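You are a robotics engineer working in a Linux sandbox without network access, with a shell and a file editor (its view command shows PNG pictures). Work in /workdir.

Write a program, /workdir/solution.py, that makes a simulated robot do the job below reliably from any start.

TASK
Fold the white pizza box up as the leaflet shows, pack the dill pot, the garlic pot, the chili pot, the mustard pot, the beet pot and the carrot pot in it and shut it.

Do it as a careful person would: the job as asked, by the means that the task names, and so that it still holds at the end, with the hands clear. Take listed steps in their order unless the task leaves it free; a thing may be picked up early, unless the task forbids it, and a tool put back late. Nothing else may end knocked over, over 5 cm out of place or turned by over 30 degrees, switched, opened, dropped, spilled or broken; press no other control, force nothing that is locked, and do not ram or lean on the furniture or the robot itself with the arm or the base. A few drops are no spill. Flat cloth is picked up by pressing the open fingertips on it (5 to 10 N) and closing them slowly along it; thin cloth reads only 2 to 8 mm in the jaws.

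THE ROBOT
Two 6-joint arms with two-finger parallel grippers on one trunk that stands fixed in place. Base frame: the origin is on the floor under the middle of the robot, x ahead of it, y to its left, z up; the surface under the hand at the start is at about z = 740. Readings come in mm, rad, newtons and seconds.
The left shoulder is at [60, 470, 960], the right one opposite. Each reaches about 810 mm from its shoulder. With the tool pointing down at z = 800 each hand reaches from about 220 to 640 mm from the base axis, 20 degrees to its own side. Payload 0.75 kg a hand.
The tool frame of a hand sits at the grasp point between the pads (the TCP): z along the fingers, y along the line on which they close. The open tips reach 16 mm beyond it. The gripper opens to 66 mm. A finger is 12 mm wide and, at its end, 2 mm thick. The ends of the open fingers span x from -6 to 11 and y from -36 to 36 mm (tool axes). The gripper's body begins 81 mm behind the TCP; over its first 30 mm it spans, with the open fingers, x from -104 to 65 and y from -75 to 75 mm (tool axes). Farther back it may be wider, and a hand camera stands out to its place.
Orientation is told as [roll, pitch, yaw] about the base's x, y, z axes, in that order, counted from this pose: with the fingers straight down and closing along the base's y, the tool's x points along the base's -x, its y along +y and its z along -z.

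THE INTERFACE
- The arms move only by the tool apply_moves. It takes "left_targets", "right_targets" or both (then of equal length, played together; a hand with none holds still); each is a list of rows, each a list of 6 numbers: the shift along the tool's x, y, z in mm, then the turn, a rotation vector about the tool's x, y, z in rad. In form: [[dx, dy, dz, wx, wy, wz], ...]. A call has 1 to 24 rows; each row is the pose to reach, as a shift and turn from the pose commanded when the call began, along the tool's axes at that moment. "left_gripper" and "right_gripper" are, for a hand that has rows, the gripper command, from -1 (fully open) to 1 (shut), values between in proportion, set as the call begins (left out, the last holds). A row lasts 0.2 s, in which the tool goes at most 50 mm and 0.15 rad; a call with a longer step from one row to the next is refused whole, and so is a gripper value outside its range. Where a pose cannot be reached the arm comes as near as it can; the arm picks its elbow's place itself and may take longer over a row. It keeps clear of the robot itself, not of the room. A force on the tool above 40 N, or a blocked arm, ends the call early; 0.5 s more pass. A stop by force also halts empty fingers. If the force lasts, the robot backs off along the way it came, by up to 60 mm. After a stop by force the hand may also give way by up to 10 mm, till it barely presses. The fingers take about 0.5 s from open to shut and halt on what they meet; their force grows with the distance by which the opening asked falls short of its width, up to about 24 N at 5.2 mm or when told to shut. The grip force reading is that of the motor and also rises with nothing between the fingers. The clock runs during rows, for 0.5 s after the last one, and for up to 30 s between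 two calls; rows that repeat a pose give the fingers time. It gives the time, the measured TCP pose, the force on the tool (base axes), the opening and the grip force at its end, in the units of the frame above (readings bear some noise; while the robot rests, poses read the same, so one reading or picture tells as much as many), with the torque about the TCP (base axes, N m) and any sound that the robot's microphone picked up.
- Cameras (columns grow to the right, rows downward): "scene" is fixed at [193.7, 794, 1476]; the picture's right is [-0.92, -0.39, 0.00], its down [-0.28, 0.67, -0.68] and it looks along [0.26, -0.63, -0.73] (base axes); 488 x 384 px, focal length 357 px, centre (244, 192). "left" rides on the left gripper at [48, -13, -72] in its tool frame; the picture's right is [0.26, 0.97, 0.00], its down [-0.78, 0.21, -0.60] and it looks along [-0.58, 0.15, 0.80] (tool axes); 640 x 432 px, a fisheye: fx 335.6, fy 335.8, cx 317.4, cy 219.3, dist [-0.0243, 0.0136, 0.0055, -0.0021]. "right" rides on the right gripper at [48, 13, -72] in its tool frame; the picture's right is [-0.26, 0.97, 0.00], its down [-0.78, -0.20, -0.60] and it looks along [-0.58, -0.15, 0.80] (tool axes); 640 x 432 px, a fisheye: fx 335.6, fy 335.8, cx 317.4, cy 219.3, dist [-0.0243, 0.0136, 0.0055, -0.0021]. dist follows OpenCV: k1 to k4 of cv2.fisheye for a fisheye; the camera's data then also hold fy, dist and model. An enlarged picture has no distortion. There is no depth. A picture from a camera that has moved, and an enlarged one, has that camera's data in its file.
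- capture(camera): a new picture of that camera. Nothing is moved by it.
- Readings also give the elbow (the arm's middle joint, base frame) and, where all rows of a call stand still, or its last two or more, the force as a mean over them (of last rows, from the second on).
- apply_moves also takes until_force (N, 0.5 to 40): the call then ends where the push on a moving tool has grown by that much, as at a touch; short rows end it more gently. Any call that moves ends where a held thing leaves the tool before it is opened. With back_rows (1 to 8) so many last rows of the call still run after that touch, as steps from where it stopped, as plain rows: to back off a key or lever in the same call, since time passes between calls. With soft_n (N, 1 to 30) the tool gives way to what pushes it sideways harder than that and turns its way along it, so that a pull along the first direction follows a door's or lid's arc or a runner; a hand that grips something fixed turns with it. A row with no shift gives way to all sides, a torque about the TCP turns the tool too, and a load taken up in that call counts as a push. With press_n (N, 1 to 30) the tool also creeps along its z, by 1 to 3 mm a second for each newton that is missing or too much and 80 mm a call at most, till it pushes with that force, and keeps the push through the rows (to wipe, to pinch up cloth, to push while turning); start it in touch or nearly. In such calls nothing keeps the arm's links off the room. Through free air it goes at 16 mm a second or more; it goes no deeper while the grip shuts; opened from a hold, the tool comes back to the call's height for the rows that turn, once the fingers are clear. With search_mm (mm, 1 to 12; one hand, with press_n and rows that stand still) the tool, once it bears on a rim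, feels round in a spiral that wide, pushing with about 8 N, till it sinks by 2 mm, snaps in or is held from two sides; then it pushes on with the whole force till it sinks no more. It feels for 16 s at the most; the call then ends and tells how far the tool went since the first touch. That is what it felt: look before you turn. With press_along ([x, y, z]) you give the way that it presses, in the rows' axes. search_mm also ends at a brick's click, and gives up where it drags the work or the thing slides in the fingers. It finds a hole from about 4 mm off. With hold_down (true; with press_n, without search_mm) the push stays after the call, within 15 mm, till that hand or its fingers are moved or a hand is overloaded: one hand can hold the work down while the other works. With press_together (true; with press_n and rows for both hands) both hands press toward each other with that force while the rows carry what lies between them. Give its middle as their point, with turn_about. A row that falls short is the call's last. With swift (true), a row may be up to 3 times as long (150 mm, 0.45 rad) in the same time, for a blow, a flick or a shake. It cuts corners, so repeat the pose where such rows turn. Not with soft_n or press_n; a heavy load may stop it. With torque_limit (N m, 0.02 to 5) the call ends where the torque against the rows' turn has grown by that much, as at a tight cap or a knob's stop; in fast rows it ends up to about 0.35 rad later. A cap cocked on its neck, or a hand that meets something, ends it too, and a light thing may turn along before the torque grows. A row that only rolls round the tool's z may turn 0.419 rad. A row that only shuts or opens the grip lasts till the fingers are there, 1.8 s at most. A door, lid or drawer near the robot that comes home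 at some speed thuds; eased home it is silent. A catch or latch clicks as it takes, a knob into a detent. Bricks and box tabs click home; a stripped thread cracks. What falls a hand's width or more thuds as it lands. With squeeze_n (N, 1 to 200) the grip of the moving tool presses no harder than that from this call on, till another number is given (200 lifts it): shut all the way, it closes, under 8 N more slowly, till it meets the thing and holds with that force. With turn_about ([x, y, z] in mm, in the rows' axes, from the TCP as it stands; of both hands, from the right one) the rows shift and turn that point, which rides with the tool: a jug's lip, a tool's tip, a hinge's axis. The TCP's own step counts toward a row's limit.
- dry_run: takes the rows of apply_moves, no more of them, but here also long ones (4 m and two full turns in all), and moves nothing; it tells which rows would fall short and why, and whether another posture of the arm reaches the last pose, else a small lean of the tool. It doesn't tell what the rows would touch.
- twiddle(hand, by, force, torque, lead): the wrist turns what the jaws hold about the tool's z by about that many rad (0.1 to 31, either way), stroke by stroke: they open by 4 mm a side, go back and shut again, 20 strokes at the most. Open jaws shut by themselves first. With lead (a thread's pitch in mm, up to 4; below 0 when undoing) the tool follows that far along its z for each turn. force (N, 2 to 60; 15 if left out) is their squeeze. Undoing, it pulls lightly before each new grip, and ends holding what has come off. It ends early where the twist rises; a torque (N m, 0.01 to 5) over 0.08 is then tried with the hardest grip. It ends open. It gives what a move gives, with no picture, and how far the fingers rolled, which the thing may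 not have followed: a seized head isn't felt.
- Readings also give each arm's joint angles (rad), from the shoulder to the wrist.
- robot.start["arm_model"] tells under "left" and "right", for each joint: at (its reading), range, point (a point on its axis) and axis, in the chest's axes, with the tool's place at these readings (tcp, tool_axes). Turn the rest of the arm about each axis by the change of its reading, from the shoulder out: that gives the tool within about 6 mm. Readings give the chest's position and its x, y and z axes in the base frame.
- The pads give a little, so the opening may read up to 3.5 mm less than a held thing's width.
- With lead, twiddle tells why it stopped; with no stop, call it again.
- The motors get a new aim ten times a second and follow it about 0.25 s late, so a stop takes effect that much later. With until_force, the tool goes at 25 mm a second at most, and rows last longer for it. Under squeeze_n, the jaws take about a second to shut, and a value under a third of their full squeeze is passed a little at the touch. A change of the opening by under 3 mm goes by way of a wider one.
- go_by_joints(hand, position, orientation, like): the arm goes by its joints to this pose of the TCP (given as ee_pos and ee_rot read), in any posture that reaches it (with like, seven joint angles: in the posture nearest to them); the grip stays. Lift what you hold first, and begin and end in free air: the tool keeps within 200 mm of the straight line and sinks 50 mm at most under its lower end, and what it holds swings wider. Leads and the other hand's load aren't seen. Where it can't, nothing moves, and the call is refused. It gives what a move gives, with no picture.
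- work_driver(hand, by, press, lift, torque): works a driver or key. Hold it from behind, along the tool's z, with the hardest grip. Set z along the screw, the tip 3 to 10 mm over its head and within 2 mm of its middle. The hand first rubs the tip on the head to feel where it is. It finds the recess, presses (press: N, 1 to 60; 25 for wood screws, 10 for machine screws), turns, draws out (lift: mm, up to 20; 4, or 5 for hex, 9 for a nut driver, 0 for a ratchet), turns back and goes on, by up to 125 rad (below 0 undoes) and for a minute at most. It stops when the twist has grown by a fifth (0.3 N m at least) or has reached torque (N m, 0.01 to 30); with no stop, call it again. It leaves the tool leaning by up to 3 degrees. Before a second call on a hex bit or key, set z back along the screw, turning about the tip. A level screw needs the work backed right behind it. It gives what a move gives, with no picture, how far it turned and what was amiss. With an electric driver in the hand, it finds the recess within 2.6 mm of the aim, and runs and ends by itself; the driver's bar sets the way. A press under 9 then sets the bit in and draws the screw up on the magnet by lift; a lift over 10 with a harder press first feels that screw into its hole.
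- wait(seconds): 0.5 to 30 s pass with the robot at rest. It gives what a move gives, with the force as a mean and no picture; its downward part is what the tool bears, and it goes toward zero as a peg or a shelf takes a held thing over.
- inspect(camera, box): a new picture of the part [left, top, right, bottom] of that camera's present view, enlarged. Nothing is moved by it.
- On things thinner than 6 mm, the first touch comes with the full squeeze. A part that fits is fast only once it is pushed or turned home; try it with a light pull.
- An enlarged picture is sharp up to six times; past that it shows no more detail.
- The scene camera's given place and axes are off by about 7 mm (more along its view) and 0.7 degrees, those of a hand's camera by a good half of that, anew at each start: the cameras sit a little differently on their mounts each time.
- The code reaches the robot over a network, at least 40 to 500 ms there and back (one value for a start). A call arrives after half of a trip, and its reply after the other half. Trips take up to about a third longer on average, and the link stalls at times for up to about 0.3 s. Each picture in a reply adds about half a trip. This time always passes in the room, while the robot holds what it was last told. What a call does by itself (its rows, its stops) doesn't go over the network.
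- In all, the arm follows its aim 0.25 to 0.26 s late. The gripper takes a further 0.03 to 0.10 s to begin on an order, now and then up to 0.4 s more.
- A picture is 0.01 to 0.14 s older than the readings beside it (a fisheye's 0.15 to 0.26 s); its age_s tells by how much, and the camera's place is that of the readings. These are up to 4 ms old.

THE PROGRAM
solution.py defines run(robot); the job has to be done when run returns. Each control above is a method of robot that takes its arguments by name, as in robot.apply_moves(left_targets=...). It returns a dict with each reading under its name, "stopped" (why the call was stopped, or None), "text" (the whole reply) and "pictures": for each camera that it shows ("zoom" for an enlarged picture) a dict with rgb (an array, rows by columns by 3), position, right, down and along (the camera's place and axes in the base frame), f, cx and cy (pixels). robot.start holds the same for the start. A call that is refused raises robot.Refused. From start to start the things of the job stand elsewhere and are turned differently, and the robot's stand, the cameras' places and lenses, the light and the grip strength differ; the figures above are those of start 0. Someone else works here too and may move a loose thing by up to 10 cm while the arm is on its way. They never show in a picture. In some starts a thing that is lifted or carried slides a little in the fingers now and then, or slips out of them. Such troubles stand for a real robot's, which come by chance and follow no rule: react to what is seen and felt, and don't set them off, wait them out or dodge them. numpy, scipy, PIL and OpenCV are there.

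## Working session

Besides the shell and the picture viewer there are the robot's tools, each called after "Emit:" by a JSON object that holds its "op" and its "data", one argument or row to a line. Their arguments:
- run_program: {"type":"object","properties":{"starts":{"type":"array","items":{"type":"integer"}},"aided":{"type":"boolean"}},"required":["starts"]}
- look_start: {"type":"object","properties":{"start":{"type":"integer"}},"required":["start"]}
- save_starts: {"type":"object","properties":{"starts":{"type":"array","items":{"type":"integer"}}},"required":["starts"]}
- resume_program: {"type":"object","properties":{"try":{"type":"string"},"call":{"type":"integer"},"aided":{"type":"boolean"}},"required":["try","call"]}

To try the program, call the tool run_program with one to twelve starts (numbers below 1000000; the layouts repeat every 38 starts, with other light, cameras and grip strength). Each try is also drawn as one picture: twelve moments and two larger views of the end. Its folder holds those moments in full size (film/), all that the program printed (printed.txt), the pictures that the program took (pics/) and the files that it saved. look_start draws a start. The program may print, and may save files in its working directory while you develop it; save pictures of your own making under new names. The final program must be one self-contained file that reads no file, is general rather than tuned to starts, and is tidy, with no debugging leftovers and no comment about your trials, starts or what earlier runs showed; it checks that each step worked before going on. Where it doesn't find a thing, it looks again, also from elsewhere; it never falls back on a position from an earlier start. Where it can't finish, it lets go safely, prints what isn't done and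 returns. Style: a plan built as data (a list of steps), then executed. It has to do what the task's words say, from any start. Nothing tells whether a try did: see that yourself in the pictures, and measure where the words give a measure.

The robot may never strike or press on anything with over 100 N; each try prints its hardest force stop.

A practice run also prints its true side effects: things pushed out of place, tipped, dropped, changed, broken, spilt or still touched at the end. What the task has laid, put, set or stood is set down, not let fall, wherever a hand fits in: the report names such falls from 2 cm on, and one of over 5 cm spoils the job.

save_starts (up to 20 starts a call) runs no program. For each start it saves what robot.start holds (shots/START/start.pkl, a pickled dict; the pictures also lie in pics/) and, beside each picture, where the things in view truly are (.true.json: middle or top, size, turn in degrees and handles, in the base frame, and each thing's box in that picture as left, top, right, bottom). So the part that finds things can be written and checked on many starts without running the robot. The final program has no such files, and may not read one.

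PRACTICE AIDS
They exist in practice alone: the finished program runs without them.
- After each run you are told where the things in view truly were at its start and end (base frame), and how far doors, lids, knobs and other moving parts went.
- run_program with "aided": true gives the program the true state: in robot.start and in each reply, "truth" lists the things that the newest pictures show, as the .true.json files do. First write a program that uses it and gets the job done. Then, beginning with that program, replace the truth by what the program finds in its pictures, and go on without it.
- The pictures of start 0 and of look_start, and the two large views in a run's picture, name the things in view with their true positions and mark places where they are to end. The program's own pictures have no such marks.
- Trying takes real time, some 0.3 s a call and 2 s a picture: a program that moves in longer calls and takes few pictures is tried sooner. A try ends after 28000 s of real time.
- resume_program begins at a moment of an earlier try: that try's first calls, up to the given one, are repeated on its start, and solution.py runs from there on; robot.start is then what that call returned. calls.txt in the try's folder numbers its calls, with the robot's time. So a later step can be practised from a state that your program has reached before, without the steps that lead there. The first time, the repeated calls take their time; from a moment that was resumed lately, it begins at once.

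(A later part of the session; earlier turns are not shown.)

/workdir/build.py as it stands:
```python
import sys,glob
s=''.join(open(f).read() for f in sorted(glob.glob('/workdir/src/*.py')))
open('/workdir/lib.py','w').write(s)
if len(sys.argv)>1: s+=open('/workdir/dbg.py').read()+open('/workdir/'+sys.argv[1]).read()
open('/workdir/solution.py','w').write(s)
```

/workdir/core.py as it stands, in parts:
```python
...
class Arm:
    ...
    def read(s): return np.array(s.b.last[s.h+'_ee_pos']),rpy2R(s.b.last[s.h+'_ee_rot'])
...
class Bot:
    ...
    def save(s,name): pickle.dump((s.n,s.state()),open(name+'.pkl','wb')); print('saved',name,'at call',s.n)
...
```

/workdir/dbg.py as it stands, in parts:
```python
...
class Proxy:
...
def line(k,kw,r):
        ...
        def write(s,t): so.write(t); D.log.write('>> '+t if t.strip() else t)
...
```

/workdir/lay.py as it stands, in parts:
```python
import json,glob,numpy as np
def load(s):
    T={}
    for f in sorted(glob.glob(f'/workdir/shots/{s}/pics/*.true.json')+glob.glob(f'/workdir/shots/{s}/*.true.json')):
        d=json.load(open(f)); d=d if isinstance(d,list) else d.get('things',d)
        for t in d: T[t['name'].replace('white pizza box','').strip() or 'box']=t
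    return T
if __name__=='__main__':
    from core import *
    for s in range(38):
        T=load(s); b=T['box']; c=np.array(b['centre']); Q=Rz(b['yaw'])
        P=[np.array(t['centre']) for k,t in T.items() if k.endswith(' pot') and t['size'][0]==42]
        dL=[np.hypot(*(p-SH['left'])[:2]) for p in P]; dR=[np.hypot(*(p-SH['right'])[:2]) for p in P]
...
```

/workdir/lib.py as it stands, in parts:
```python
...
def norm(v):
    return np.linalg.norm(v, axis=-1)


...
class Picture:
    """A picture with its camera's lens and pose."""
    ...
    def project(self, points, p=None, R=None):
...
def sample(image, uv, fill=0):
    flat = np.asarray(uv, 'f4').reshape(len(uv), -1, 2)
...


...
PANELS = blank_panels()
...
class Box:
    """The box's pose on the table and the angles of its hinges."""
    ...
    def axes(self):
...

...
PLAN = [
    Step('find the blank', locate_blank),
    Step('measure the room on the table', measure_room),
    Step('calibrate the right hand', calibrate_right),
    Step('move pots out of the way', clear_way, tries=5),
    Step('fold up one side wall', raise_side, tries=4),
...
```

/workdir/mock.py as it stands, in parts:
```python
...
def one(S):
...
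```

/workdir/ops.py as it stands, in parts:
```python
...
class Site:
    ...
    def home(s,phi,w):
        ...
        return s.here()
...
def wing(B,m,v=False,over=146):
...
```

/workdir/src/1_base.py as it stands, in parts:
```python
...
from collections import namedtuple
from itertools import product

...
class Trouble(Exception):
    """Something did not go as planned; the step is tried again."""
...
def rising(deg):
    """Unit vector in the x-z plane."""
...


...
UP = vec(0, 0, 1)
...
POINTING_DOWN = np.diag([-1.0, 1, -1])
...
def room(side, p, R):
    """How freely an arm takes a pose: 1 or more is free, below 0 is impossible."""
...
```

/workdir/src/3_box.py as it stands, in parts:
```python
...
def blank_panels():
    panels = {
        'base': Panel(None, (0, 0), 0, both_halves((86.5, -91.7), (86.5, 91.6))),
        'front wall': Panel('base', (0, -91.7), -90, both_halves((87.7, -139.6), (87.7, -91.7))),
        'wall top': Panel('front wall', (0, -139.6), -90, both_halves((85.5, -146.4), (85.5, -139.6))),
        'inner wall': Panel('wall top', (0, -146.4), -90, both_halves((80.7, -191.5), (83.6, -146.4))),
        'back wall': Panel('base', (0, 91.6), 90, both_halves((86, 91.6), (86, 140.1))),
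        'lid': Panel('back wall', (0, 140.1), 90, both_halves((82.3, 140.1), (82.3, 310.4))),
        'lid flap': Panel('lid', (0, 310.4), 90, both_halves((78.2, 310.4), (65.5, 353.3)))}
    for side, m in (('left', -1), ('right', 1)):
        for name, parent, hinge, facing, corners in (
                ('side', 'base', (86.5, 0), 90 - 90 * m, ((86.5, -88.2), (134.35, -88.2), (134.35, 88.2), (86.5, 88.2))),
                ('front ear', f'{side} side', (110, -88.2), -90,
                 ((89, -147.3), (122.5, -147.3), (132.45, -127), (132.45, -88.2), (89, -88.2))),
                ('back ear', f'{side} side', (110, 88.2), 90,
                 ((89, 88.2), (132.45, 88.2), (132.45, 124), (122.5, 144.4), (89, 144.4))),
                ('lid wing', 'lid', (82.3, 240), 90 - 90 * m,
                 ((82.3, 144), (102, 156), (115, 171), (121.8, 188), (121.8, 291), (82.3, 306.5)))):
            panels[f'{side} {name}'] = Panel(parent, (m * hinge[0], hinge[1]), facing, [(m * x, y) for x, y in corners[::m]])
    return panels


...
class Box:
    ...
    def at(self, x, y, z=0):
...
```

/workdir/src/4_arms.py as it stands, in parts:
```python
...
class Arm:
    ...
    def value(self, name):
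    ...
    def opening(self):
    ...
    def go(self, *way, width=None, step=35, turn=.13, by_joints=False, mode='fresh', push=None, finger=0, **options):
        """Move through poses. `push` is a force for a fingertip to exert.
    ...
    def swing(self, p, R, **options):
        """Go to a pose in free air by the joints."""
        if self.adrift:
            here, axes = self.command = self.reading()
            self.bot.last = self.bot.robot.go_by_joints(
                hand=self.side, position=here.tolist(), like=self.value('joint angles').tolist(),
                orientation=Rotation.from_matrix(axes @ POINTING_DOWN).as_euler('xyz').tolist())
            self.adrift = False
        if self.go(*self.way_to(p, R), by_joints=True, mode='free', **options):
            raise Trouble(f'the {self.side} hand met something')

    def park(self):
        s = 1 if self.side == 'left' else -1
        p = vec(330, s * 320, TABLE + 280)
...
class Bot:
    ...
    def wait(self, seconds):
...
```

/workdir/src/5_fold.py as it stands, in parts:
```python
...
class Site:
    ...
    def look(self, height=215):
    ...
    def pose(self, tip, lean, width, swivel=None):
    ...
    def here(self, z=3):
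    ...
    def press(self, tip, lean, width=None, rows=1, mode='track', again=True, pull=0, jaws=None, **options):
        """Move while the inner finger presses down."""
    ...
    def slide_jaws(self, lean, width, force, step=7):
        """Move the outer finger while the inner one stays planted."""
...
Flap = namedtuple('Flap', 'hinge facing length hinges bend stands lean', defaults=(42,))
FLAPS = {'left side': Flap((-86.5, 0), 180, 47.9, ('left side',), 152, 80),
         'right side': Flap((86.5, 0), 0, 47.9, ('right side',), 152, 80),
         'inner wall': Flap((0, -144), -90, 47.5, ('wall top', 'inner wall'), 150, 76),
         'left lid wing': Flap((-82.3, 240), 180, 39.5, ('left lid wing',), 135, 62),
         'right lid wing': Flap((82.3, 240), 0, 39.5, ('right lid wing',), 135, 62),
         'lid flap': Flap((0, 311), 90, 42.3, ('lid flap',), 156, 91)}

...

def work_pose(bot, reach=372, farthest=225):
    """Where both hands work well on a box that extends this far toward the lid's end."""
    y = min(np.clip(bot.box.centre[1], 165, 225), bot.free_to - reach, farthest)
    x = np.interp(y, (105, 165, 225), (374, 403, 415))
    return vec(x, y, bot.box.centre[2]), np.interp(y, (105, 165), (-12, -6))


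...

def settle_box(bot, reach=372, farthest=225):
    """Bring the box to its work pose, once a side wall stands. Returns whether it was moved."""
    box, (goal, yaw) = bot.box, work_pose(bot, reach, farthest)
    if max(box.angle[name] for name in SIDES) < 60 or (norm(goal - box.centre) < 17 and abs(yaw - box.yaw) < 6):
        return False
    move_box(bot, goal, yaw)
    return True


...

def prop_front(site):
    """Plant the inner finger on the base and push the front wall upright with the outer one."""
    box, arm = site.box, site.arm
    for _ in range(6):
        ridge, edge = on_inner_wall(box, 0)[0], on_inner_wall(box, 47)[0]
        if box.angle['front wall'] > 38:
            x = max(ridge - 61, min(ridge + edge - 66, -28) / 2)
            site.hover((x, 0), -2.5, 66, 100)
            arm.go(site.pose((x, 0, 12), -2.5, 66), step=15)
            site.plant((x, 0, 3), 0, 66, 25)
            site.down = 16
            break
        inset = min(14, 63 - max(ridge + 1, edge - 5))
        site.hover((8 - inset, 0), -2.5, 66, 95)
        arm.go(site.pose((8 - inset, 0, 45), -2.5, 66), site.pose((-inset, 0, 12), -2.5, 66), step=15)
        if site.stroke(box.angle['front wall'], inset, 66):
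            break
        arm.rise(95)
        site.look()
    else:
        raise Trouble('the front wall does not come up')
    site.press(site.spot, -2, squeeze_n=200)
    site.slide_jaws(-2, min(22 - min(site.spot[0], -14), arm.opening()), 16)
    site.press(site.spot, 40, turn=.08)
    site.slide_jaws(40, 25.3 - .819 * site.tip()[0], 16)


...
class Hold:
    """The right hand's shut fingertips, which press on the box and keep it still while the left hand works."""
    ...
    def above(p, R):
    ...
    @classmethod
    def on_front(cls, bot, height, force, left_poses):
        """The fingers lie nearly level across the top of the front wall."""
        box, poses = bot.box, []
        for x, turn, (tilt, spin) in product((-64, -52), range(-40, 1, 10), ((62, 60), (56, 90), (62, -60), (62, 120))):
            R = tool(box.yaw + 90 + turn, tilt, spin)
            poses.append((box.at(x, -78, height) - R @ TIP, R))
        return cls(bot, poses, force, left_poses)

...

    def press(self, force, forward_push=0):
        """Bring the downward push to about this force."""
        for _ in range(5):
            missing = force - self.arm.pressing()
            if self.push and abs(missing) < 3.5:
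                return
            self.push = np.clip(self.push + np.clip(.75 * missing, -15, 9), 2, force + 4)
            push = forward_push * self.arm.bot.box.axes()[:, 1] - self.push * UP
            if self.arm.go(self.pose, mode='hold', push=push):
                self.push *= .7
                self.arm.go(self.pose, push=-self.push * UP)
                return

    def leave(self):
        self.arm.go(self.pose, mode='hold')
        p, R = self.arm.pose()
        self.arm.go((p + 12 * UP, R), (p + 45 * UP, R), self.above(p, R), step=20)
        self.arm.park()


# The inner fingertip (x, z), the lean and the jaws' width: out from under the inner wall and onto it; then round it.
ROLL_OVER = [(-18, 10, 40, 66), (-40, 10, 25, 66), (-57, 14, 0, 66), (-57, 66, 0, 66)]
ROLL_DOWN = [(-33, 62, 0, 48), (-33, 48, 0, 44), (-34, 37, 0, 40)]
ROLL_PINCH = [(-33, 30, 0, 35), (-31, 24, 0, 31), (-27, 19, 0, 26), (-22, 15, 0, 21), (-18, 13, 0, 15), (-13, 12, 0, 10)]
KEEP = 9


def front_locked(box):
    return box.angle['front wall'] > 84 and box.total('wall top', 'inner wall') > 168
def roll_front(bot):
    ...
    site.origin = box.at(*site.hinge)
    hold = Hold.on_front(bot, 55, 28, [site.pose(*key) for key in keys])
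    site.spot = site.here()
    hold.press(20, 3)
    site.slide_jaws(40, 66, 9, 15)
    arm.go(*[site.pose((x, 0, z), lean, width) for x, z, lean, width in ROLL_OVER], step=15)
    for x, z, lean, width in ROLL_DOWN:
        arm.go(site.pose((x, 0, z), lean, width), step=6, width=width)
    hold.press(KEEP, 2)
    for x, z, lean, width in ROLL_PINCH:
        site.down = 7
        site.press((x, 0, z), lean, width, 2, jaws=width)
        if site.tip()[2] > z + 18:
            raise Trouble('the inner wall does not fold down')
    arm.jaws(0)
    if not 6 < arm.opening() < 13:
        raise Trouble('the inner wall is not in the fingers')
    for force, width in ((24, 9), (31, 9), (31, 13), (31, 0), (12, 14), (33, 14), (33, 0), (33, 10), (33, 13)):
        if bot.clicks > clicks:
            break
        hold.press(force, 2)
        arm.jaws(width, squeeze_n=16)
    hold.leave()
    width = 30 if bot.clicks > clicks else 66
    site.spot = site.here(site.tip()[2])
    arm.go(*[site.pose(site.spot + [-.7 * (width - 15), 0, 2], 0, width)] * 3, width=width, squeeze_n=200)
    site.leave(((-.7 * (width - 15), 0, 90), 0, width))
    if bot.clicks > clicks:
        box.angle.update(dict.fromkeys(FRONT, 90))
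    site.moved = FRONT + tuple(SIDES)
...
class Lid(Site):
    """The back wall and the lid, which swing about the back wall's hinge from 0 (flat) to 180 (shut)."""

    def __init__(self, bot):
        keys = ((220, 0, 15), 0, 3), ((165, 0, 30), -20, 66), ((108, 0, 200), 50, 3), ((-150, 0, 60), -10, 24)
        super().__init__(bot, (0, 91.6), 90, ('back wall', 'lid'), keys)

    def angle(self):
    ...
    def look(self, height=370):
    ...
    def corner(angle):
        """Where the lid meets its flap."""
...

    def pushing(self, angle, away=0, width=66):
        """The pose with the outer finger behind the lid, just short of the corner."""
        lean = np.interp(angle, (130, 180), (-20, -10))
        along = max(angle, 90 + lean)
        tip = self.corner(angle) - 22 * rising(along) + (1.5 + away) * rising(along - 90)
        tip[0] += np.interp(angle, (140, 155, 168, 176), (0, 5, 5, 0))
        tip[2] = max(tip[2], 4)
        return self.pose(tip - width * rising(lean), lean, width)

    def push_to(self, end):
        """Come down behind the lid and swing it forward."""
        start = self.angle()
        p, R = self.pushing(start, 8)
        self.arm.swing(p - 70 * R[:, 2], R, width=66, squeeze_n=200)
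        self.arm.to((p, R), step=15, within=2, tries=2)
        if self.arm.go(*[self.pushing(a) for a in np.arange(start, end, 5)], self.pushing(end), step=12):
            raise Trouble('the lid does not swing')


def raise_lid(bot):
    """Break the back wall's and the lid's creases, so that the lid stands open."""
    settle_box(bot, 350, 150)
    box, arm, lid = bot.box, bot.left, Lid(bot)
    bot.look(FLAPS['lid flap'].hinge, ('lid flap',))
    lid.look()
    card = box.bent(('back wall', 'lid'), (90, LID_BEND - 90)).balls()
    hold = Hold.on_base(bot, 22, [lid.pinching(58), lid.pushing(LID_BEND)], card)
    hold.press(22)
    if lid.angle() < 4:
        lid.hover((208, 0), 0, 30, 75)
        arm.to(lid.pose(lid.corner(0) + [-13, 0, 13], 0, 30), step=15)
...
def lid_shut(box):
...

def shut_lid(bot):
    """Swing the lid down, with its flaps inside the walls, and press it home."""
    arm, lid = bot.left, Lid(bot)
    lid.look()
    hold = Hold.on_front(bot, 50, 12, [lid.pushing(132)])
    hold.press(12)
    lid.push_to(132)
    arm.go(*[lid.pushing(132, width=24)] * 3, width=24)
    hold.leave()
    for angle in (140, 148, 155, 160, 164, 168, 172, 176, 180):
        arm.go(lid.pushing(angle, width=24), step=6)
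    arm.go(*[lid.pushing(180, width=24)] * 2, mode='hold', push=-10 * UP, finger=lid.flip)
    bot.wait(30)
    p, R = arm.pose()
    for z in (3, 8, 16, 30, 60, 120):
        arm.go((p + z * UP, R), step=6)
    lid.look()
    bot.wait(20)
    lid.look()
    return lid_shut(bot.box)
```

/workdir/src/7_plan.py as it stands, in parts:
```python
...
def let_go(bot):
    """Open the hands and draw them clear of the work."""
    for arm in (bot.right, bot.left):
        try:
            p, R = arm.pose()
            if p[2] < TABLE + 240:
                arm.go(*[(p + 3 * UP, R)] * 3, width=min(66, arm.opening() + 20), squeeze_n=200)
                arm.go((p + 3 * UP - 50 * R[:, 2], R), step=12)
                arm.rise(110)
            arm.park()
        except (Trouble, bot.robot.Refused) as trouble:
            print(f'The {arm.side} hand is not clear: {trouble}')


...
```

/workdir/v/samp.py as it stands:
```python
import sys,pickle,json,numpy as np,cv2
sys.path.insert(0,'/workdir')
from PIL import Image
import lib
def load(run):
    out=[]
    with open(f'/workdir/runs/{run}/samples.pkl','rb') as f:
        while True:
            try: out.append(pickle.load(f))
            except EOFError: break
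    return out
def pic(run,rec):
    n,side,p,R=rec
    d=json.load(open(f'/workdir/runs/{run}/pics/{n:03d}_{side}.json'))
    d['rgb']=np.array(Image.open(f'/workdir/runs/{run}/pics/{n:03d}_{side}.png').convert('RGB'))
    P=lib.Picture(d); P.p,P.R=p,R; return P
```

```bash
cd /workdir; ls runs/053_start2/pics | grep png | tr '\n' ' '; python - <<'E'
import sys; sys.path.insert(0,'v')
from samp import *
S=load('053_start2')
print([(r['kind'][0],r['pics'][-1][0]) for r in S])
E
```

```text
000_left.png 000_right.png 000_scene.png 003_left.png 007_left.png 010_left.png 014_left.png 019_left.png 023_left.png 030_left.png 036_right.png 039_right.png 043_right.png 047_right.png 051_right.png 055_right.png 058_right.png 062_right.png 085_left.png 1004_left.png 1009_left.png 1033_left.png 1059_left.png 1087_left.png 1097_left.png 1101_left.png 110_left.png 1123_left.png 1148_left.png 1177_left.png 1188_left.png 1191_left.png 1216_left.png 1245_left.png 1269_left.png 1279_left.png 1282_left.png 1287_left.png 1312_left.png 1329_left.png 1333_left.png 1337_left.png 1341_left.png 134_left.png 1364_left.png 1368_left.png 1372_left.png 1376_left.png 1403_left.png 167_left.png 178_left.png 181_left.png 212_left.png 216_left.png 239_left.png 266_left.png 297_left.png 308_left.png 311_left.png 339_left.png 342_left.png 373_left.png 400_left.png 430_left.png 459_left.png 470_left.png 473_left.png 505_left.png 531_left.png 557_left.png 567_left.png 570_left.png 600_left.png 628_left.png 631_left.png 660_left.png 689_left.png 717_left.png 721_left.png 742_left.png 768_left.png 798_left.png 825_left.png 837_left.png 840_left.png 866_left.png 894_left.png 913_left.png 931_left.png 934_left.png 994_left.png [('b', 3), ('f', 24), ('p', 43), ('p', 46), ('p', 49), ('t', 67), ('t', 89), ('t',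 110), ('t', 139), ('t', 149), ('t', 152), ('t', 180), ('t', 183), ('t', 205), ('t', 230), ('t', 259), ('t', 269), ('t', 272), ('t', 298), ('t', 301), ('t', 330), ('t', 356), ('t', 385), ('t', 412), ('t', 423), ('t', 426), ('t', 456), ('t', 481), ('t', 506), ('t', 516), ('t', 519), ('t', 548), ('t', 575), ('t', 578), ('t', 606), ('t', 634), ('t', 661), ('t', 665), ('t', 686), ('t', 711), ('t', 740), ('t', 767), ('t', 778), ('t', 781), ('t', 807), ('t', 834), ('t', 852), ('t', 870), ('t', 873), ('t', 932), ('t', 942), ('t', 946), ('t', 970), ('t', 995), ('t', 1023), ('t', 1033), ('t', 1037), ('t', 1058), ('t', 1083), ('t', 1111), ('t', 1122), ('t', 1125), ('t', 1150), ('t', 1178), ('t', 1202), ('t', 1212), ('t', 1215), ('t', 1219), ('t', 1244), ('t', 1260), ('t', 1264), ('t', 1268), ('t', 1272), ('t', 1294), ('t', 1298), ('t', 1302), ('t', 1306), ('t', 1332)]
```

```bash
cd /workdir; cat > v/samp.py <<'E'
import sys,pickle,json,os,re,functools,numpy as np,cv2
sys.path.insert(0,'/workdir')
from PIL import Image
import lib
def load(run):
    out=[]
    with open(f'/workdir/runs/{run}/samples.pkl','rb') as f:
        while True:
            try: out.append(pickle.load(f))
            except EOFError: break
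    return out
@functools.cache
def names(run):
    calls={int(m.group(1)) for l in open(f'/workdir/runs/{run}/log.txt') for m in [re.match(r'(\d+) [a-z_<]',l)] if m}
    fs=sorted((f[:-4] for f in os.listdir(f'/workdir/runs/{run}/pics') if f.endswith('png') and not f.startswith('000')),key=lambda f:int(f.split('_')[0]))
    caps=[n for n in range(1,max(calls)+3) if n not in calls]
    return dict(zip(caps,fs))
def pic(run,rec,k=0):
    n,side,p,R=rec
    f=f'/workdir/runs/{run}/pics/'+(names(run)[n] if n else '000_'+('scene','left','right')[k])
    d=json.load(open(f+'.json')); d['rgb']=np.array(Image.open(f+'.png').convert('RGB'))
    P=lib.Picture(d)
    if n: assert np.linalg.norm(P.p-p)<60,(f,P.p,p); P.p,P.R=p,R
    P.file=f; return P
E
python - <<'E'
import sys; sys.path.insert(0,'v')
from samp import *
S=load('053_start2'); outs=[]
for i,m in ((51,1),(56,-1)):
    r=S[i]; P=pic('053_start2',r['pics'][0]); b=lib.Box(*r['truth'])
    k=5; X,Y=np.meshgrid(np.arange(60,140,1/k),np.arange(320,120,-1/k))
    pts=b.centre+np.stack([m*X,Y,0*X+3],-1)@b.axes().T
    im=lib.sample(P.rgb,P.project(pts)).astype('u1').copy()
    c=np.array(lib.PANELS['right lid wing'].corners)
    for x,y in c: cv2.circle(im,(int((x-60)*k),int((320-y)*k)),3,(255,0,0),-1)
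    for y in range(130,320,10): cv2.line(im,(0,(320-y)*k),(8,(320-y)*k),(0,0,255),1)
    outs.append(im)
Image.fromarray(np.hstack(outs)).save('v/wing.png')
E
```

```text
(no output)
```

View /workdir/v/wing.png

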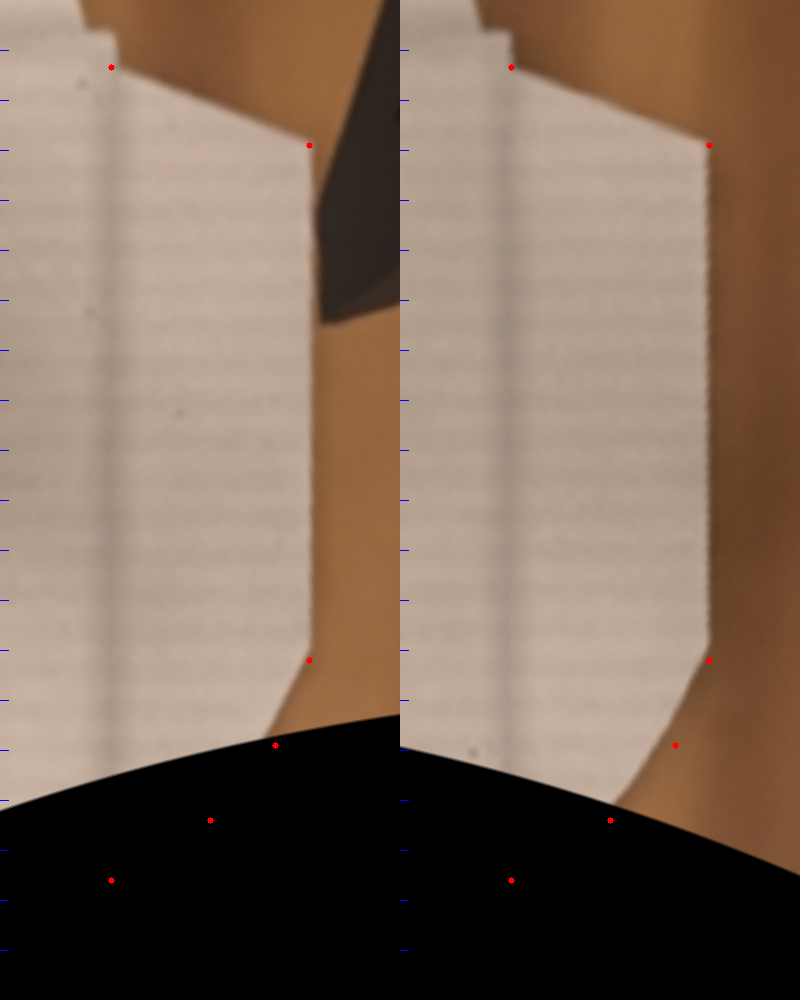

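```bash
cd /workdir; python - <<'E'
import sys; sys.path.insert(0,'v')
from samp import *
outs=[]
for run in ('053_start2','053_start22'):
  S=load(run)
  for nm,m in (('right back',1),('left back',-1)):
    r=[r for r in S if r['kind']=='track' and nm in r['step'] and 'ear' in r['moved'][0]][-1]; P=pic(run,r['pics'][0]); b=lib.Box(*r['truth'])
    k=6; X,Y=np.meshgrid(np.arange(72,128,1/k),np.arange(205,125,-1/k))
    pts=b.centre+np.stack([m*X,Y,0*X+3],-1)@b.axes().T
    im=lib.sample(P.rgb,P.project(pts)).astype('u1').copy()
    for x in range(80,130,10):
      for y in range(130,205,10): cv2.circle(im,(int((x-72)*k),int((205-y)*k)),2,(0,0,255) if (x,y)!=(100,150) else (255,0,0),-1)
    outs.append(im)
Image.fromarray(np.hstack(outs)).save('v/wing.png')
E
```

```text
(no output)
```

View /workdir/v/wing.png

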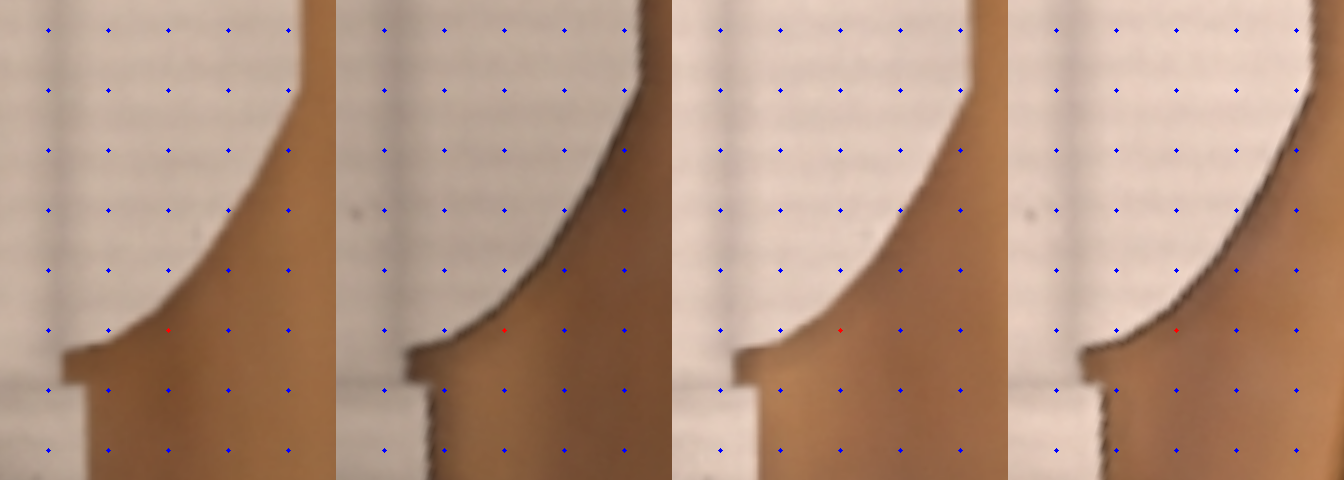

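```bash
cd /workdir; python - <<'E'
s=open('src/5_fold.py').read()
def rep(a,b,n=1):
    global s
    assert s.count(a)>=1,a
    s=s.replace(a,b)
rep("""         'left lid wing': Flap((-82.3, 240), 180, 39.5, ('left lid wing',), 135, 62),
         'right lid wing': Flap((82.3, 240), 0, 39.5, ('right lid wing',), 135, 62),
         'lid flap': Flap((0, 311), 90, 42.3, ('lid flap',), 156, 91)}""",
"""         'left lid wing': Flap((-82.3, 240), 180, 39.5, ('left lid wing',), 155, 87),
         'right lid wing': Flap((82.3, 240), 0, 39.5, ('right lid wing',), 155, 87),
         'lid flap': Flap((0, 311), 90, 42.3, ('lid flap',), 132, 60)}""")
rep('''def prop_front(site):
    """Plant the inner finger on the base and push the front wall upright with the outer one."""''',
'''def prop_front(site, angle):
    """Plant the inner finger on the base and push the front wall up to this angle with the outer one."""''')
rep("""    site.slide_jaws(-2, min(22 - min(site.spot[0], -14), arm.opening()), 16)
    site.press(site.spot, 40, turn=.08)
    site.slide_jaws(40, 25.3 - .819 * site.tip()[0], 16)
""","""    width = 32.4 + .73 * (90 - angle) - .819 * site.spot[0]
    site.slide_jaws(-2, min(width, arm.opening()), 16)
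    site.press(site.spot, 40, turn=.08)
    site.slide_jaws(40, width, 16)
""")
rep("""    prop_front(site)
    bot.wait(15)
""","""    prop_front(site, 96)
    for _ in range(CREEP):
        bot.wait(30)
    bot.wait(10)
""")
rep("""    def on_front(cls, bot, height, force, left_poses):""","""    def on_front(cls, bot, places, height, force, left_poses):""")
rep("product((-64, -52), range(-40, 1, 10),","product(places, range(-40, 1, 10),")
rep("""            if self.arm.go(self.pose, mode='hold', push=push):
                self.push *= .7
                self.arm.go(self.pose, push=-self.push * UP)
                return

    def leave(self):
        self.arm.go(self.pose, mode='hold')
        p, R = self.arm.pose()
        self.arm.go((p + 12 * UP, R), (p + 45 * UP, R), self.above(p, R), step=20)
        self.arm.park()
""","""            if self.arm.go(self.pose, mode='hold', push=push):
                self.push *= .7
                self.arm.go(self.pose, push=-self.push * UP)
                return
            if self.arm.pose()[0][2] < self.pose[0][2] - 14:
                self.leave()
                raise Trouble('the right hand has missed the box')

    def leave(self, *way):
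        \"\"\"Ease off and draw back; `way` gives steps as (up, back along the fingers).\"\"\"
        self.arm.go(self.pose, mode='hold')
        p, R = self.arm.pose()
        way = way or ((12, 0), (45, 0))
        self.arm.go(*[(p + up * UP - back * R[:, 2], R) for up, back in way], self.above(p, R), step=20)
        self.arm.park()
""")
rep("""    def press(self, force, forward_push=0):""","""    def press(self, force):""")
rep("""            push = forward_push * self.arm.bot.box.axes()[:, 1] - self.push * UP
            if self.arm.go(self.pose, mode='hold', push=push):""","""            if self.arm.go(self.pose, mode='hold', push=-self.push * UP):""")
rep("""(-57, 14, 0, 66), (-57, 66, 0, 66)]
ROLL_DOWN = [(-33, 62, 0, 48), (-33, 48, 0, 44), (-34, 37, 0, 40)]""","""(-57, 14, 0, 66), (-58, 94, 0, 66)]
ROLL_DOWN = [(-30, 90, 0, 48), (-30, 50, 0, 44), (-33, 37, 0, 40)]""")
rep("KEEP = 9\n","KEEP = 9\nCREEP = 0\nPROP = 86\n")
rep("""    prop_front(site)
    box.centre = box.centre + site.axes @ ((site.here() - site.spot) * [1, 1, 0])
    box.angle['front wall'], clicks = 90, bot.clicks
    site.origin = box.at(*site.hinge)
    hold = Hold.on_front(bot, 55, 28, [site.pose(*key) for key in keys])
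    site.spot = site.here()
    hold.press(20, 3)
""","""    prop_front(site, PROP)
    box.angle['front wall'], clicks = 86, bot.clicks
    hold = Hold.on_front(bot, (-64, -52), 55, 28, [site.pose(*key) for key in keys])
    hold.press(16)
""")
rep("    hold.press(KEEP, 2)\n","    hold.press(KEEP)\n")
rep("        hold.press(force, 2)\n","        hold.press(force)\n")
rep("""    def __init__(self, bot):
        keys = ((220, 0, 15), 0, 3), ((165, 0, 30), -20, 66), ((108, 0, 200), 50, 3), ((-150, 0, 60), -10, 24)
        super().__init__(bot, (0, 91.6), 90, ('back wall', 'lid'), keys)
""","""    RAISING = ((220, 0, 15), 0, 3), ((165, 0, 30), -20, 66), ((108, 0, 200), 50, 3), ((-145, 0, 195), -20, 66)
    SHUTTING = ((60, 0, 190), -20, 66), ((-145, 0, 195), -20, 66), ((-167, 0, 59), 32, 37), ((-175, 0, 55), -10, 24)

    def __init__(self, bot, keys, across=0):
        super().__init__(bot, (across, 91.6), 90, ('back wall', 'lid'), keys)
""")
rep('''    def pushing(self, angle, away=0, width=66):
        """The pose with the outer finger behind the lid, just short of the corner."""
        lean = np.interp(angle, (130, 180), (-20, -10))
        along = max(angle, 90 + lean)
        tip = self.corner(angle) - 22 * rising(along) + (1.5 + away) * rising(along - 90)
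        tip[0] += np.interp(angle, (140, 155, 168, 176), (0, 5, 5, 0))
        tip[2]''','''    def pushing(self, angle, lean=-20, width=66, away=0):
        """The pose with the outer finger behind the lid, just short of the corner."""
        along = max(angle, 70)
        tip = self.corner(angle) - np.interp(angle, (70, 120), (22, 30)) * rising(along) + (1.5 + away) * rising(along - 90)
        tip[2]''')
rep("self.pushing(start, 8)","self.pushing(start, away=8)")
rep("box, arm, lid = bot.box, bot.left, Lid(bot)","box, arm, lid = bot.box, bot.left, Lid(bot, Lid.RAISING)")
i=s.index("def shut_lid(bot):")
s=s[:i]+'''# The lid's angle, the lean and the jaws' width. The outer finger brings the lid down; the inner one tucks its flap in.
SHUT_DOWN = [(138, -14, 66), (145, -7, 66), (152, 0, 66), (162, 12, 66)]
SHUT_TUCK = [(162, 16, 56), (162, 22, 46), (162, 31, 37), (165, 32, 37), (168.5, 34, 37), (169, 10, 44), (169, -10, 44)]


def shut_lid(bot):
    """Swing the lid down, tuck its flaps inside the walls and press it home."""
    settle_box(bot, 300, 225, 205)
    arm, lid = bot.left, Lid(bot, Lid.SHUTTING, 35)
    lid.look()
    hold = Hold.on_front(bot, (-81,), 50, 16, [lid.pushing(*key) for key in SHUT_DOWN + SHUT_TUCK])
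    hold.press(16)
    lid.push_to(130)
    for key in SHUT_DOWN + SHUT_TUCK:
        if arm.go(*[lid.pushing(*key)] * 2, step=6, width=key[2]):
            raise Trouble('the lid does not go down')
    hold.leave((4, 6), (8, 30))
    arm.go(*[lid.pushing(angle, -10, 44) for angle in (173, 177, 180)], step=6)
    arm.go(*[lid.pushing(180, -10, 44)] * 2, mode='hold', push=-8 * UP, finger=lid.flip)
    bot.wait(20)
    p, R = arm.pose()
    for z in (3, 8, 16, 30, 60, 120):
        arm.go((p + z * UP, R), step=6)
    lid.look()
    bot.wait(20)
    lid.look()
    return lid_shut(bot.box)
'''
rep("""def work_pose(bot, reach=372, farthest=225):""","""def work_pose(bot, reach=372, farthest=225, nearest=165):""")
rep("np.clip(bot.box.centre[1], 165, 225)","max(bot.box.centre[1], nearest)")
rep("""def settle_box(bot, reach=372, farthest=225):""","""def settle_box(bot, *limits):""")
rep("work_pose(bot, reach, farthest)","work_pose(bot, *limits)")
open('src/5_fold.py','w').write(s)

s=open('src/4_arms.py').read()
rep("""            self.bot.last = self.bot.robot.go_by_joints(
                hand=self.side, position=here.tolist(), like=self.value('joint angles').tolist(),
                orientation=Rotation.from_matrix(axes @ POINTING_DOWN).as_euler('xyz').tolist())
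            self.adrift = False
""","""            self.adrift = False
            with suppress(self.bot.robot.Refused):
                self.bot.last = self.bot.robot.go_by_joints(
                    hand=self.side, position=here.tolist(), like=self.value('joint angles').tolist(),
                    orientation=Rotation.from_matrix(axes @ POINTING_DOWN).as_euler('xyz').tolist())
""")
open('src/4_arms.py','w').write(s)
s=open('src/1_base.py').read()
rep("from itertools import product","from contextlib import suppress\nfrom itertools import product")
open('src/1_base.py','w').write(s)
s=open('src/7_plan.py').read()
rep("""                arm.go((p + 3 * UP - 50 * R[:, 2], R), step=12)
""","""                away = [p + 3 * UP - 50 * R[:, 2], p + 40 * UP - 25 * R[:, 2], p + 60 * UP]
                arm.go((max(away, key=lambda at: min(room(arm.side, at, R), .3)), R), step=12)
""")
open('src/7_plan.py','w').write(s)
s=open('src/3_box.py').read()
rep("((82.3, 144), (102, 156), (115, 171), (121.8, 188), (121.8, 291), (82.3, 306.5))","((82.3, 146.3), (90, 148), (98, 153.2), (106, 162), (114, 174.3), (121.8, 190), (121.8, 291.3),\n                  (82.3, 306.5))")
open('src/3_box.py','w').write(s)
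E
cat > exp.py <<'E'
TRUTH=True
def vary(S):
    global KEEP,CREEP,PROP
    KEEP=(9,14)[S%2]
    CREEP={2:2,13:8}.get(S,0)
    if S in (5,22,36): FLAPS['lid flap']=FLAPS['lid flap']._replace(stands=78,bend=140)
E
cat mock.py | head -60; grep -n "27:\|31:478" dbg.py
```

```text
"""kinematic dry run of the whole plan: finds python errors, reach problems and pot plans"""
import sys,pickle,time,traceback; import numpy as np
import lib as L
from lib import *
from lay import load
class Refused(Exception): pass
def frames():
    f=sys._getframe(); o={}
    while f: o.setdefault(f.f_code.co_name,f); f=f.f_back
    return o
class Robot:
    Refused=Refused
    def __init__(s,S):
        st=pickle.load(open(f'shots/{S}/start.pkl','rb')); s.n=0; s.rows=0; s.w={'left':66,'right':66}; s.log=[]
        s.P={h:(np.array(st[h+'_ee_pos']),Rotation.from_euler('xyz',st[h+'_ee_rot']).as_matrix()@POINTING_DOWN) for h in s.w}
        s.start=s.reply(); s.start['pictures']={}; s.mingap=999
    def reply(s):
        r=dict(stopped=None,text=''); F=frames()
        for h,(p,R) in s.P.items():
            q=inverse(h,p,R)
            if q is None: q=s.q[h]
            s.q=getattr(s,'q',{}); s.q[h]=q
            r.update({h+'_ee_pos':p,h+'_ee_rot':Rotation.from_matrix(R@POINTING_DOWN).as_euler('xyz'),h+'_joint angles':np.insert(q,2,0),h+'_opening':max(s.w[h],41 if 'carry' in F else 8 if 'roll_front' in F and 'move_box' not in F else 3),h+'_gripper_force':14,h+'_contact_force':[0,0,15]})
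        return r
    def apply_moves(s,**k):
        s.n+=1
        for h in s.w:
            if h+'_targets' in k:
                p,R=s.P[h]; T=np.array(k[h+'_targets']); s.rows+=len(T); assert len(T)<=24 and norm(np.diff(np.r_[[[0,0,0]],T[:,:3]],axis=0)).max()<50
                for t in T[::2]:
                    s.P[h]=(p+R@t[:3],R@rot(t[3:]))
                    if all(inverse(a,*s.P[a]) is not None for a in s.w):
                        g=gap(*[balls(a,*s.P[a]) for a in s.w])
                        if g<s.mingap: s.mingap=g; s.where=[n for n in frames() if n in dir(L)][:2]
                s.P[h]=(p+R@T[-1,:3],R@rot(T[-1,3:]))
                if h+'_gripper' in k: s.w[h]=(1-k[h+'_gripper'])*33
        return s.reply()
    def wait(s,seconds): s.rows+=5*seconds; return s.reply()
def one(S):
    T=load(S); robot=Robot(S); pots={n:vec(*T[n]['centre'][:2],740) for n in POTS}; carries=[]
    L.find_blank=lambda pics:Box(vec(*T['box']['centre'][:2],740),T['box']['yaw'])
    def pic(arm): arm.jaws(None,1); arm.lag_up*=0; arm.lag_down*=0; robot.pics=getattr(robot,'pics',0)+1
    Arm.picture=pic; Arm.calibrate=lambda s,v,b,m:len(v)>=4 or print('  few views',s.side,len(v)); Arm.learn=lambda s:None
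    L.free_run=lambda p,b:{31:478,13:535,1:540,25:545,35:550,34:535,14:545,11:545}.get(S,700); L.is_bare=lambda v,s:np.ones(len(s),bool)
    L.find_pots=lambda p,b:dict(pots); L.STIFFNESS=STIFFNESS*1e3
    def track(box,pics,moved):
        F=frames(); a=box.angle; last=robot.__dict__.setdefault('seen',{}); step=F['attempt'].f_locals['step'].text; k=last[step]=last.get(step,0)+('move_box' not in F and 'drag_blank' not in F)
        if 'move_box' in F or 'drag_blank' in F or k<2: return True
        if 'stand_flap' in F and a[moved[-1]]>60 and F['stand_flap'].f_lineno<F['stand_flap'].f_code.co_firstlineno+14: return True
        if 'stand_flap' in F: n=moved[-1]; a[n]=a[n]+28 if 'lift_flap' in F else 66 if a[n]<60 else 93 if n=='lid flap' else 85
        elif 'fold_ear' in F: n=moved[0]; a[n]=45 if a[n]<30 else 70 if a[n]<60 else 82; a[moved[1]]=78
        elif 'raise_front' in F: a['front wall']+=25; a['inner wall']=68
        elif 'straighten_sides' in F: a[moved[0]]=86
        elif 'roll_front' in F and len(moved)>3: a.update({'front wall':90,'wall top':90,'inner wall':90})
        elif 'raise_lid' in F and k>2: a['back wall']=9 if k==3 else 40; a['lid']=10
        elif 'shut_lid' in F: a['back wall']=a['lid']=90
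        return True
    L.track=track
    def carry(bot,name,arm,tilt,spin,goal,put):
        CARRY(bot,name,arm,tilt,spin,goal,put); pots[name]=goal; carries.append(f"{arm.side[0]}{tilt}{'>' if in_box(bot.box,goal) else ''}")
92:    return {31:478,13:535,1:540,25:545,35:550,34:535,14:545,11:545}.get(D.S%38,700) if TRUTH else got
```

```bash
cd /workdir; sed -i "s/else 66 if a\[n\]<60 else 93 if n=='lid flap' else 85/else 66 if a[n]<60 else 90/; s/else 70 if a\[n\]<60 else 82;/else 70 if a[n]<60 else 89;/" mock.py; python build.py exp.py; timeout 550 python mock.py 2 13 31 7 2>&1 | tail -30
```

```text
The box is folded, packed and shut.
2 calls 1126 pics 93 sim 2251 gap 34 ['roll_front', 'attempt'] r28 r0 l0> r0 l0> r0 l0> r10 l0> r0 l0> r28 l0> 17s
The box is folded, packed and shut.
13 calls 1114 pics 91 sim 2219 gap 19 ['roll_front', 'attempt'] r10 r0 l0> r0 l0> r0 l0> r0 l0> r0 l0> r0 l0> 20s
The box is folded, packed and shut.
31 calls 1151 pics 95 sim 2311 gap 19 ['roll_front', 'attempt'] r0 r0 l0> r0 l0> r0 l0> r20 l0> r0 l0> r28 l0> 21s
The box is folded, packed and shut.
7 calls 1144 pics 94 sim 2305 gap 34 ['roll_front', 'attempt'] l10 l28 r20 l0> r0 l0> r0 l0> r0 l0> r10 l0> r36 l0> 19s
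```

```bash
cd /workdir; cat >> exp.py <<'E'
    PLAN[12]=PLAN[12]._replace(tries=3); PLAN[-1]=PLAN[-1]._replace(tries=1); PLAN[-3]=PLAN[-3]._replace(tries=2)
E
python build.py exp.py
```

```text
(no output)
```

Emit:
{"op": "run_program", "data": {
  "starts": [2,13,5,22,36,30,31,8,17,3,20,28],
  "aided": true
}}

```text
start 2: the program ran to its end; ended at 2709 s after 1648 calls; force stops 2, the hardest at 40 N; side effects: none; picture: runs/055_start2/film.png
truly, at the start (base frame, mm): white pizza box middle [450.0, 200.0, 741.0], turned 12.0 degrees; dill pot middle [543.0, -179.0, 752.0], turned -167.0 degrees; white pizza box inside top [450.0, 202.0, 743.0], turned 12.0 degrees; garlic pot middle [303.0, -129.0, 752.0], turned -79.0 degrees; chili pot middle [376.0, -115.0, 752.0], turned -143.0 degrees; mustard pot middle [559.0, -22.0, 752.0], turned 11.0 degrees; beet pot middle [467.0, -102.0, 752.0], turned -42.0 degrees; carrot pot middle [664.0, -156.0, 752.0], turned -134.0 degrees; wiper cage middle [390.0, -240.0, 768.0], turned -70.0 degrees; white pizza box left side middle [342.0, 176.0, 741.0], turned to 0.0 degrees (shut 90.0, open 0.0); white pizza box left front ear middle [367.0, 62.0, 741.0], turned to -0.0 degrees (shut 90.0, open 0.0); cone sieve middle [380.0, -365.0, 769.0], turned -90.0 degrees; white pizza box left back ear middle [318.0, 289.0, 741.0], turned to 0.0 degrees (shut 90.0, open 0.0); white pizza box front wall middle [475.0, 87.0, 741.0], turned to -0.0 degrees (shut 90.0, open 0.0); white pizza box wall top middle [481.0, 60.0, 741.0], turned to -0.0 degrees (shut 90.0, open 0.0); white pizza box inner wall middle [487.0, 34.0, 741.0], turned to 0.0 degrees (shut 90.0, open 0.0)
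truly, at the end (base frame, mm): white pizza box middle [407.0, 206.0, 741.0], turned -6.0 degrees; white pizza box inside top [407.0, 208.0, 743.0], turned -6.0 degrees; white pizza box left back ear middle [357.0, 300.0, 766.0], turned to 89.6 degrees (shut 90.0, open 0.0); cone sieve middle [380.0, -365.0, 769.0], turned -90.0 degrees; white pizza box lid middle [408.0, 213.0, 786.0], turned to 94.5 degrees (shut 90.0, open 0.0); white pizza box back wall middle [417.0, 298.0, 766.0], turned to 87.6 degrees (shut 90.0, open 0.0); white pizza box left lid wing middle [327.0, 219.0, 767.0], turned to 91.8 degrees (shut 90.0, open 0.0); wiper cage middle [390.0, -240.0, 768.0], turned -70.0 degrees; white pizza box left side middle [321.0, 215.0, 766.0], turned to 89.6 degrees (shut 90.0, open 0.0); white pizza box wall top middle [398.0, 118.0, 790.0], turned to 87.3 degrees (shut 90.0, open 0.0); orange seal ring middle [350.0, -463.0, 744.0], turned -90.0 degrees; white pizza box left front ear middle [341.0, 124.0, 766.0], turned to 89.6 degrees (shut 90.0, open 0.0); white pizza box right side middle [493.0, 197.0, 766.0], turned to 89.6 degrees (shut 90.0, open 0.0); white pizza box inner wall middle [398.0, 122.0, 766.0], turned to 91.8 degrees (shut 90.0, open 0.0); white pizza box front wall middle [398.0, 115.0, 766.0], turned to 89.4 degrees (shut 90.0, open 0.0); spouted bowl middle [549.0, -321.0, 773.0], turned -90.0 degrees
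truly, parts that move: white pizza box left side turns from 90 (shut) to 0 (open) degrees: 0 at the start, 0 to 140.9 on the way, 89.6 at the end; white pizza box left front ear turns from 90 (shut) to 0 (open) degrees: -0 at the start, -13.3 to 132.8 on the way, 89.6 at the end; white pizza box left back ear turns from 90 (shut) to 0 (open) degrees: 0 at the start, -13.3 to 150 on the way, 89.6 at the end; white pizza box front wall turns from 90 (shut) to 0 (open) degrees: -0 at the start, -1.6 to 91 on the way, 89.4 at the end; white pizza box wall top turns from 90 (shut) to 0 (open) degrees: -0 at the start, -1 to 88.6 on the way, 87.3 at the end; white pizza box inner wall turns from 90 (shut) to 0 (open) degrees: 0 at the start, -0.7 to 140.1 on the way, 91.8 at the end; white pizza box back wall turns from 90 (shut) to 0 (open) degrees: -0 at the start, -0.6 to 87.6 on the way, 87.6 at the end; white pizza box right side turns from 90 (shut) to 0 (open) degrees: 0 at the start, 0 to 137.9 on the way, 89.6 at the end
The box is folded, packed and shut.

start 13: the program ran to its end; ended at 3192 s after 1672 calls; force stops 2, the hardest at 40 N; side effects: none; picture: runs/055_start13/film.png
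truly, at the start (base frame, mm): white pizza box middle [459.0, 187.0, 741.0], turned -32.0 degrees; dill pot middle [447.0, -111.0, 752.0], turned 32.0 degrees; white pizza box inside top [460.0, 188.0, 743.0], turned -32.0 degrees; garlic pot middle [283.0, -229.0, 752.0], turned -8.0 degrees; chili pot middle [379.0, -228.0, 752.0], turned -107.0 degrees; mustard pot middle [363.0, -114.0, 752.0], turned 88.0 degrees; beet pot middle [522.0, -53.0, 752.0], turned -152.0 degrees; carrot pot middle [537.0, -160.0, 752.0], turned -87.0 degrees; wiper cage middle [340.0, -390.0, 768.0], turned -70.0 degrees; white pizza box left front ear middle [303.0, 145.0, 741.0], turned to -0.0 degrees (shut 90.0, open 0.0); white pizza box front wall middle [398.0, 88.0, 741.0], turned to -0.0 degrees (shut 90.0, open 0.0); white pizza box wall top middle [384.0, 65.0, 741.0], turned to -0.0 degrees (shut 90.0, open 0.0); white pizza box inner wall middle [370.0, 42.0, 741.0], turned to 0.0 degrees (shut 90.0, open 0.0); white pizza box left side middle [365.0, 245.0, 741.0], turned to 0.0 degrees (shut 90.0, open 0.0); white pizza box right front ear middle [491.0, 29.0, 741.0], turned to -0.0 degrees (shut 90.0, open 0.0); spouted bowl middle [499.0, -460.0, 773.0], turned -90.0 degrees
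truly, at the end (base frame, mm): white pizza box middle [402.0, 198.0, 741.0], turned -5.0 degrees; white pizza box inside top [402.0, 199.0, 743.0], turned -5.0 degrees; wiper cage middle [340.0, -390.0, 768.0], turned -70.0 degrees; white pizza box back wall middle [411.0, 290.0, 766.0], turned to 87.9 degrees (shut 90.0, open 0.0); white pizza box lid middle [403.0, 204.0, 786.0], turned to 94.2 degrees (shut 90.0, open 0.0); white pizza box left lid wing middle [321.0, 209.0, 767.0], turned to 91.7 degrees (shut 90.0, open 0.0); white pizza box left side middle [316.0, 206.0, 766.0], turned to 89.6 degrees (shut 90.0, open 0.0); cone sieve middle [330.0, -515.0, 769.0], turned -90.0 degrees; white pizza box wall top middle [394.0, 109.0, 790.0], turned to 78.5 degrees (shut 90.0, open 0.0); white pizza box left front ear middle [336.0, 115.0, 766.0], turned to 89.6 degrees (shut 90.0, open 0.0); white pizza box right side middle [488.0, 189.0, 766.0], turned to 89.6 degrees (shut 90.0, open 0.0); white pizza box inner wall middle [394.0, 113.0, 767.0], turned to 100.4 degrees (shut 90.0, open 0.0); white pizza box front wall middle [393.0, 106.0, 766.0], turned to 89.5 degrees (shut 90.0, open 0.0); spouted bowl middle [499.0, -460.0, 773.0], turned -90.0 degrees; flat lid middle [311.0, 587.0, 764.0], turned -87.0 degrees; flat lid middle [394.0, 588.0, 764.0], turned -88.0 degrees
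truly, parts that move: white pizza box left front ear turns from 90 (shut) to 0 (open) degrees: -0 at the start, -17.3 to 135.4 on the way, 89.6 at the end; white pizza box front wall turns from 90 (shut) to 0 (open) degrees: -0 at the start, -2.2 to 91 on the way, 89.5 at the end; white pizza box wall top turns from 90 (shut) to 0 (open) degrees: -0 at the start, -1.1 to 81.6 on the way, 78.5 at the end; white pizza box inner wall turns from 90 (shut) to 0 (open) degrees: 0 at the start, -0.1 to 139 on the way, 100.4 at the end; white pizza box left side turns from 90 (shut) to 0 (open) degrees: 0 at the start, 0 to 142.2 on the way, 89.6 at the end; white pizza box right front ear turns from 90 (shut) to 0 (open) degrees: -0 at the start, -4.4 to 137.3 on the way, 89.6 at the end; white pizza box left back ear turns from 90 (shut) to 0 (open) degrees: 0 at the start, -17.3 to 149 on the way, 89.4 at the end; white pizza box back wall turns from 90 (shut) to 0 (open) degrees: -0 at the start, -0.5 to 87.9 on the way, 87.9 at the end
The box is folded, packed and shut.

start 5: the program ran to its end; ended at 2865 s after 1784 calls; force stops 1, the hardest at 40 N; side effects: none; picture: runs/055_start5/film.png
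truly, at the start (base frame, mm): white pizza box middle [485.0, 162.0, 741.0], turned 7.0 degrees; dill pot middle [519.0, -187.0, 752.0], turned 151.0 degrees; white pizza box inside top [485.0, 164.0, 743.0], turned 7.0 degrees; garlic pot middle [293.0, 108.0, 752.0], turned 29.0 degrees; chili pot middle [360.0, -79.0, 752.0], turned -64.0 degrees; mustard pot middle [409.0, -172.0, 752.0], turned -113.0 degrees; beet pot middle [290.0, -53.0, 752.0], turned -90.0 degrees; carrot pot middle [568.0, -81.0, 752.0], turned 109.0 degrees; white pizza box left side middle [375.0, 149.0, 741.0], turned to 0.0 degrees (shut 90.0, open 0.0); white pizza box left front ear middle [389.0, 33.0, 741.0], turned to -0.0 degrees (shut 90.0, open 0.0); white pizza box left back ear middle [362.0, 264.0, 741.0], turned to 0.0 degrees (shut 90.0, open 0.0); wiper cage middle [340.0, -290.0, 768.0], turned -70.0 degrees; white pizza box front wall middle [498.0, 47.0, 741.0], turned to -0.0 degrees (shut 90.0, open 0.0); white pizza box back wall middle [472.0, 277.0, 741.0], turned to -0.0 degrees (shut 90.0, open 0.0); white pizza box wall top middle [501.0, 20.0, 741.0], turned to -0.0 degrees (shut 90.0, open 0.0); white pizza box inner wall middle [504.0, -7.0, 741.0], turned to 0.0 degrees (shut 90.0, open 0.0)
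truly, at the end (base frame, mm): white pizza box middle [412.0, 205.0, 741.0], turned -5.0 degrees; white pizza box inside top [412.0, 206.0, 743.0], turned -5.0 degrees; wiper cage middle [340.0, -290.0, 768.0], turned -70.0 degrees; white pizza box left back ear middle [360.0, 298.0, 766.0], turned to 89.4 degrees (shut 90.0, open 0.0); cone sieve middle [330.0, -415.0, 769.0], turned -90.0 degrees; white pizza box lid middle [412.0, 212.0, 789.0], turned to 92.9 degrees (shut 90.0, open 0.0); white pizza box back wall middle [420.0, 297.0, 766.0], turned to 87.4 degrees (shut 90.0, open 0.0); white pizza box left lid wing middle [331.0, 216.0, 770.0], turned to 91.9 degrees (shut 90.0, open 0.0); white pizza box left side middle [325.0, 212.0, 766.0], turned to 89.5 degrees (shut 90.0, open 0.0); spouted bowl middle [499.0, -360.0, 773.0], turned -90.0 degrees; white pizza box wall top middle [404.0, 116.0, 790.0], turned to 83.0 degrees (shut 90.0, open 0.0); white pizza box left front ear middle [347.0, 122.0, 766.0], turned to 89.6 degrees (shut 90.0, open 0.0); white pizza box lid flap middle [405.0, 125.0, 769.0], turned to 86.8 degrees (shut 90.0, open 0.0); white pizza box right side middle [498.0, 197.0, 766.0], turned to 89.6 degrees (shut 90.0, open 0.0); white pizza box inner wall middle [404.0, 120.0, 767.0], turned to 96.1 degrees (shut 90.0, open 0.0); orange seal ring middle [300.0, -513.0, 744.0], turned -90.0 degrees
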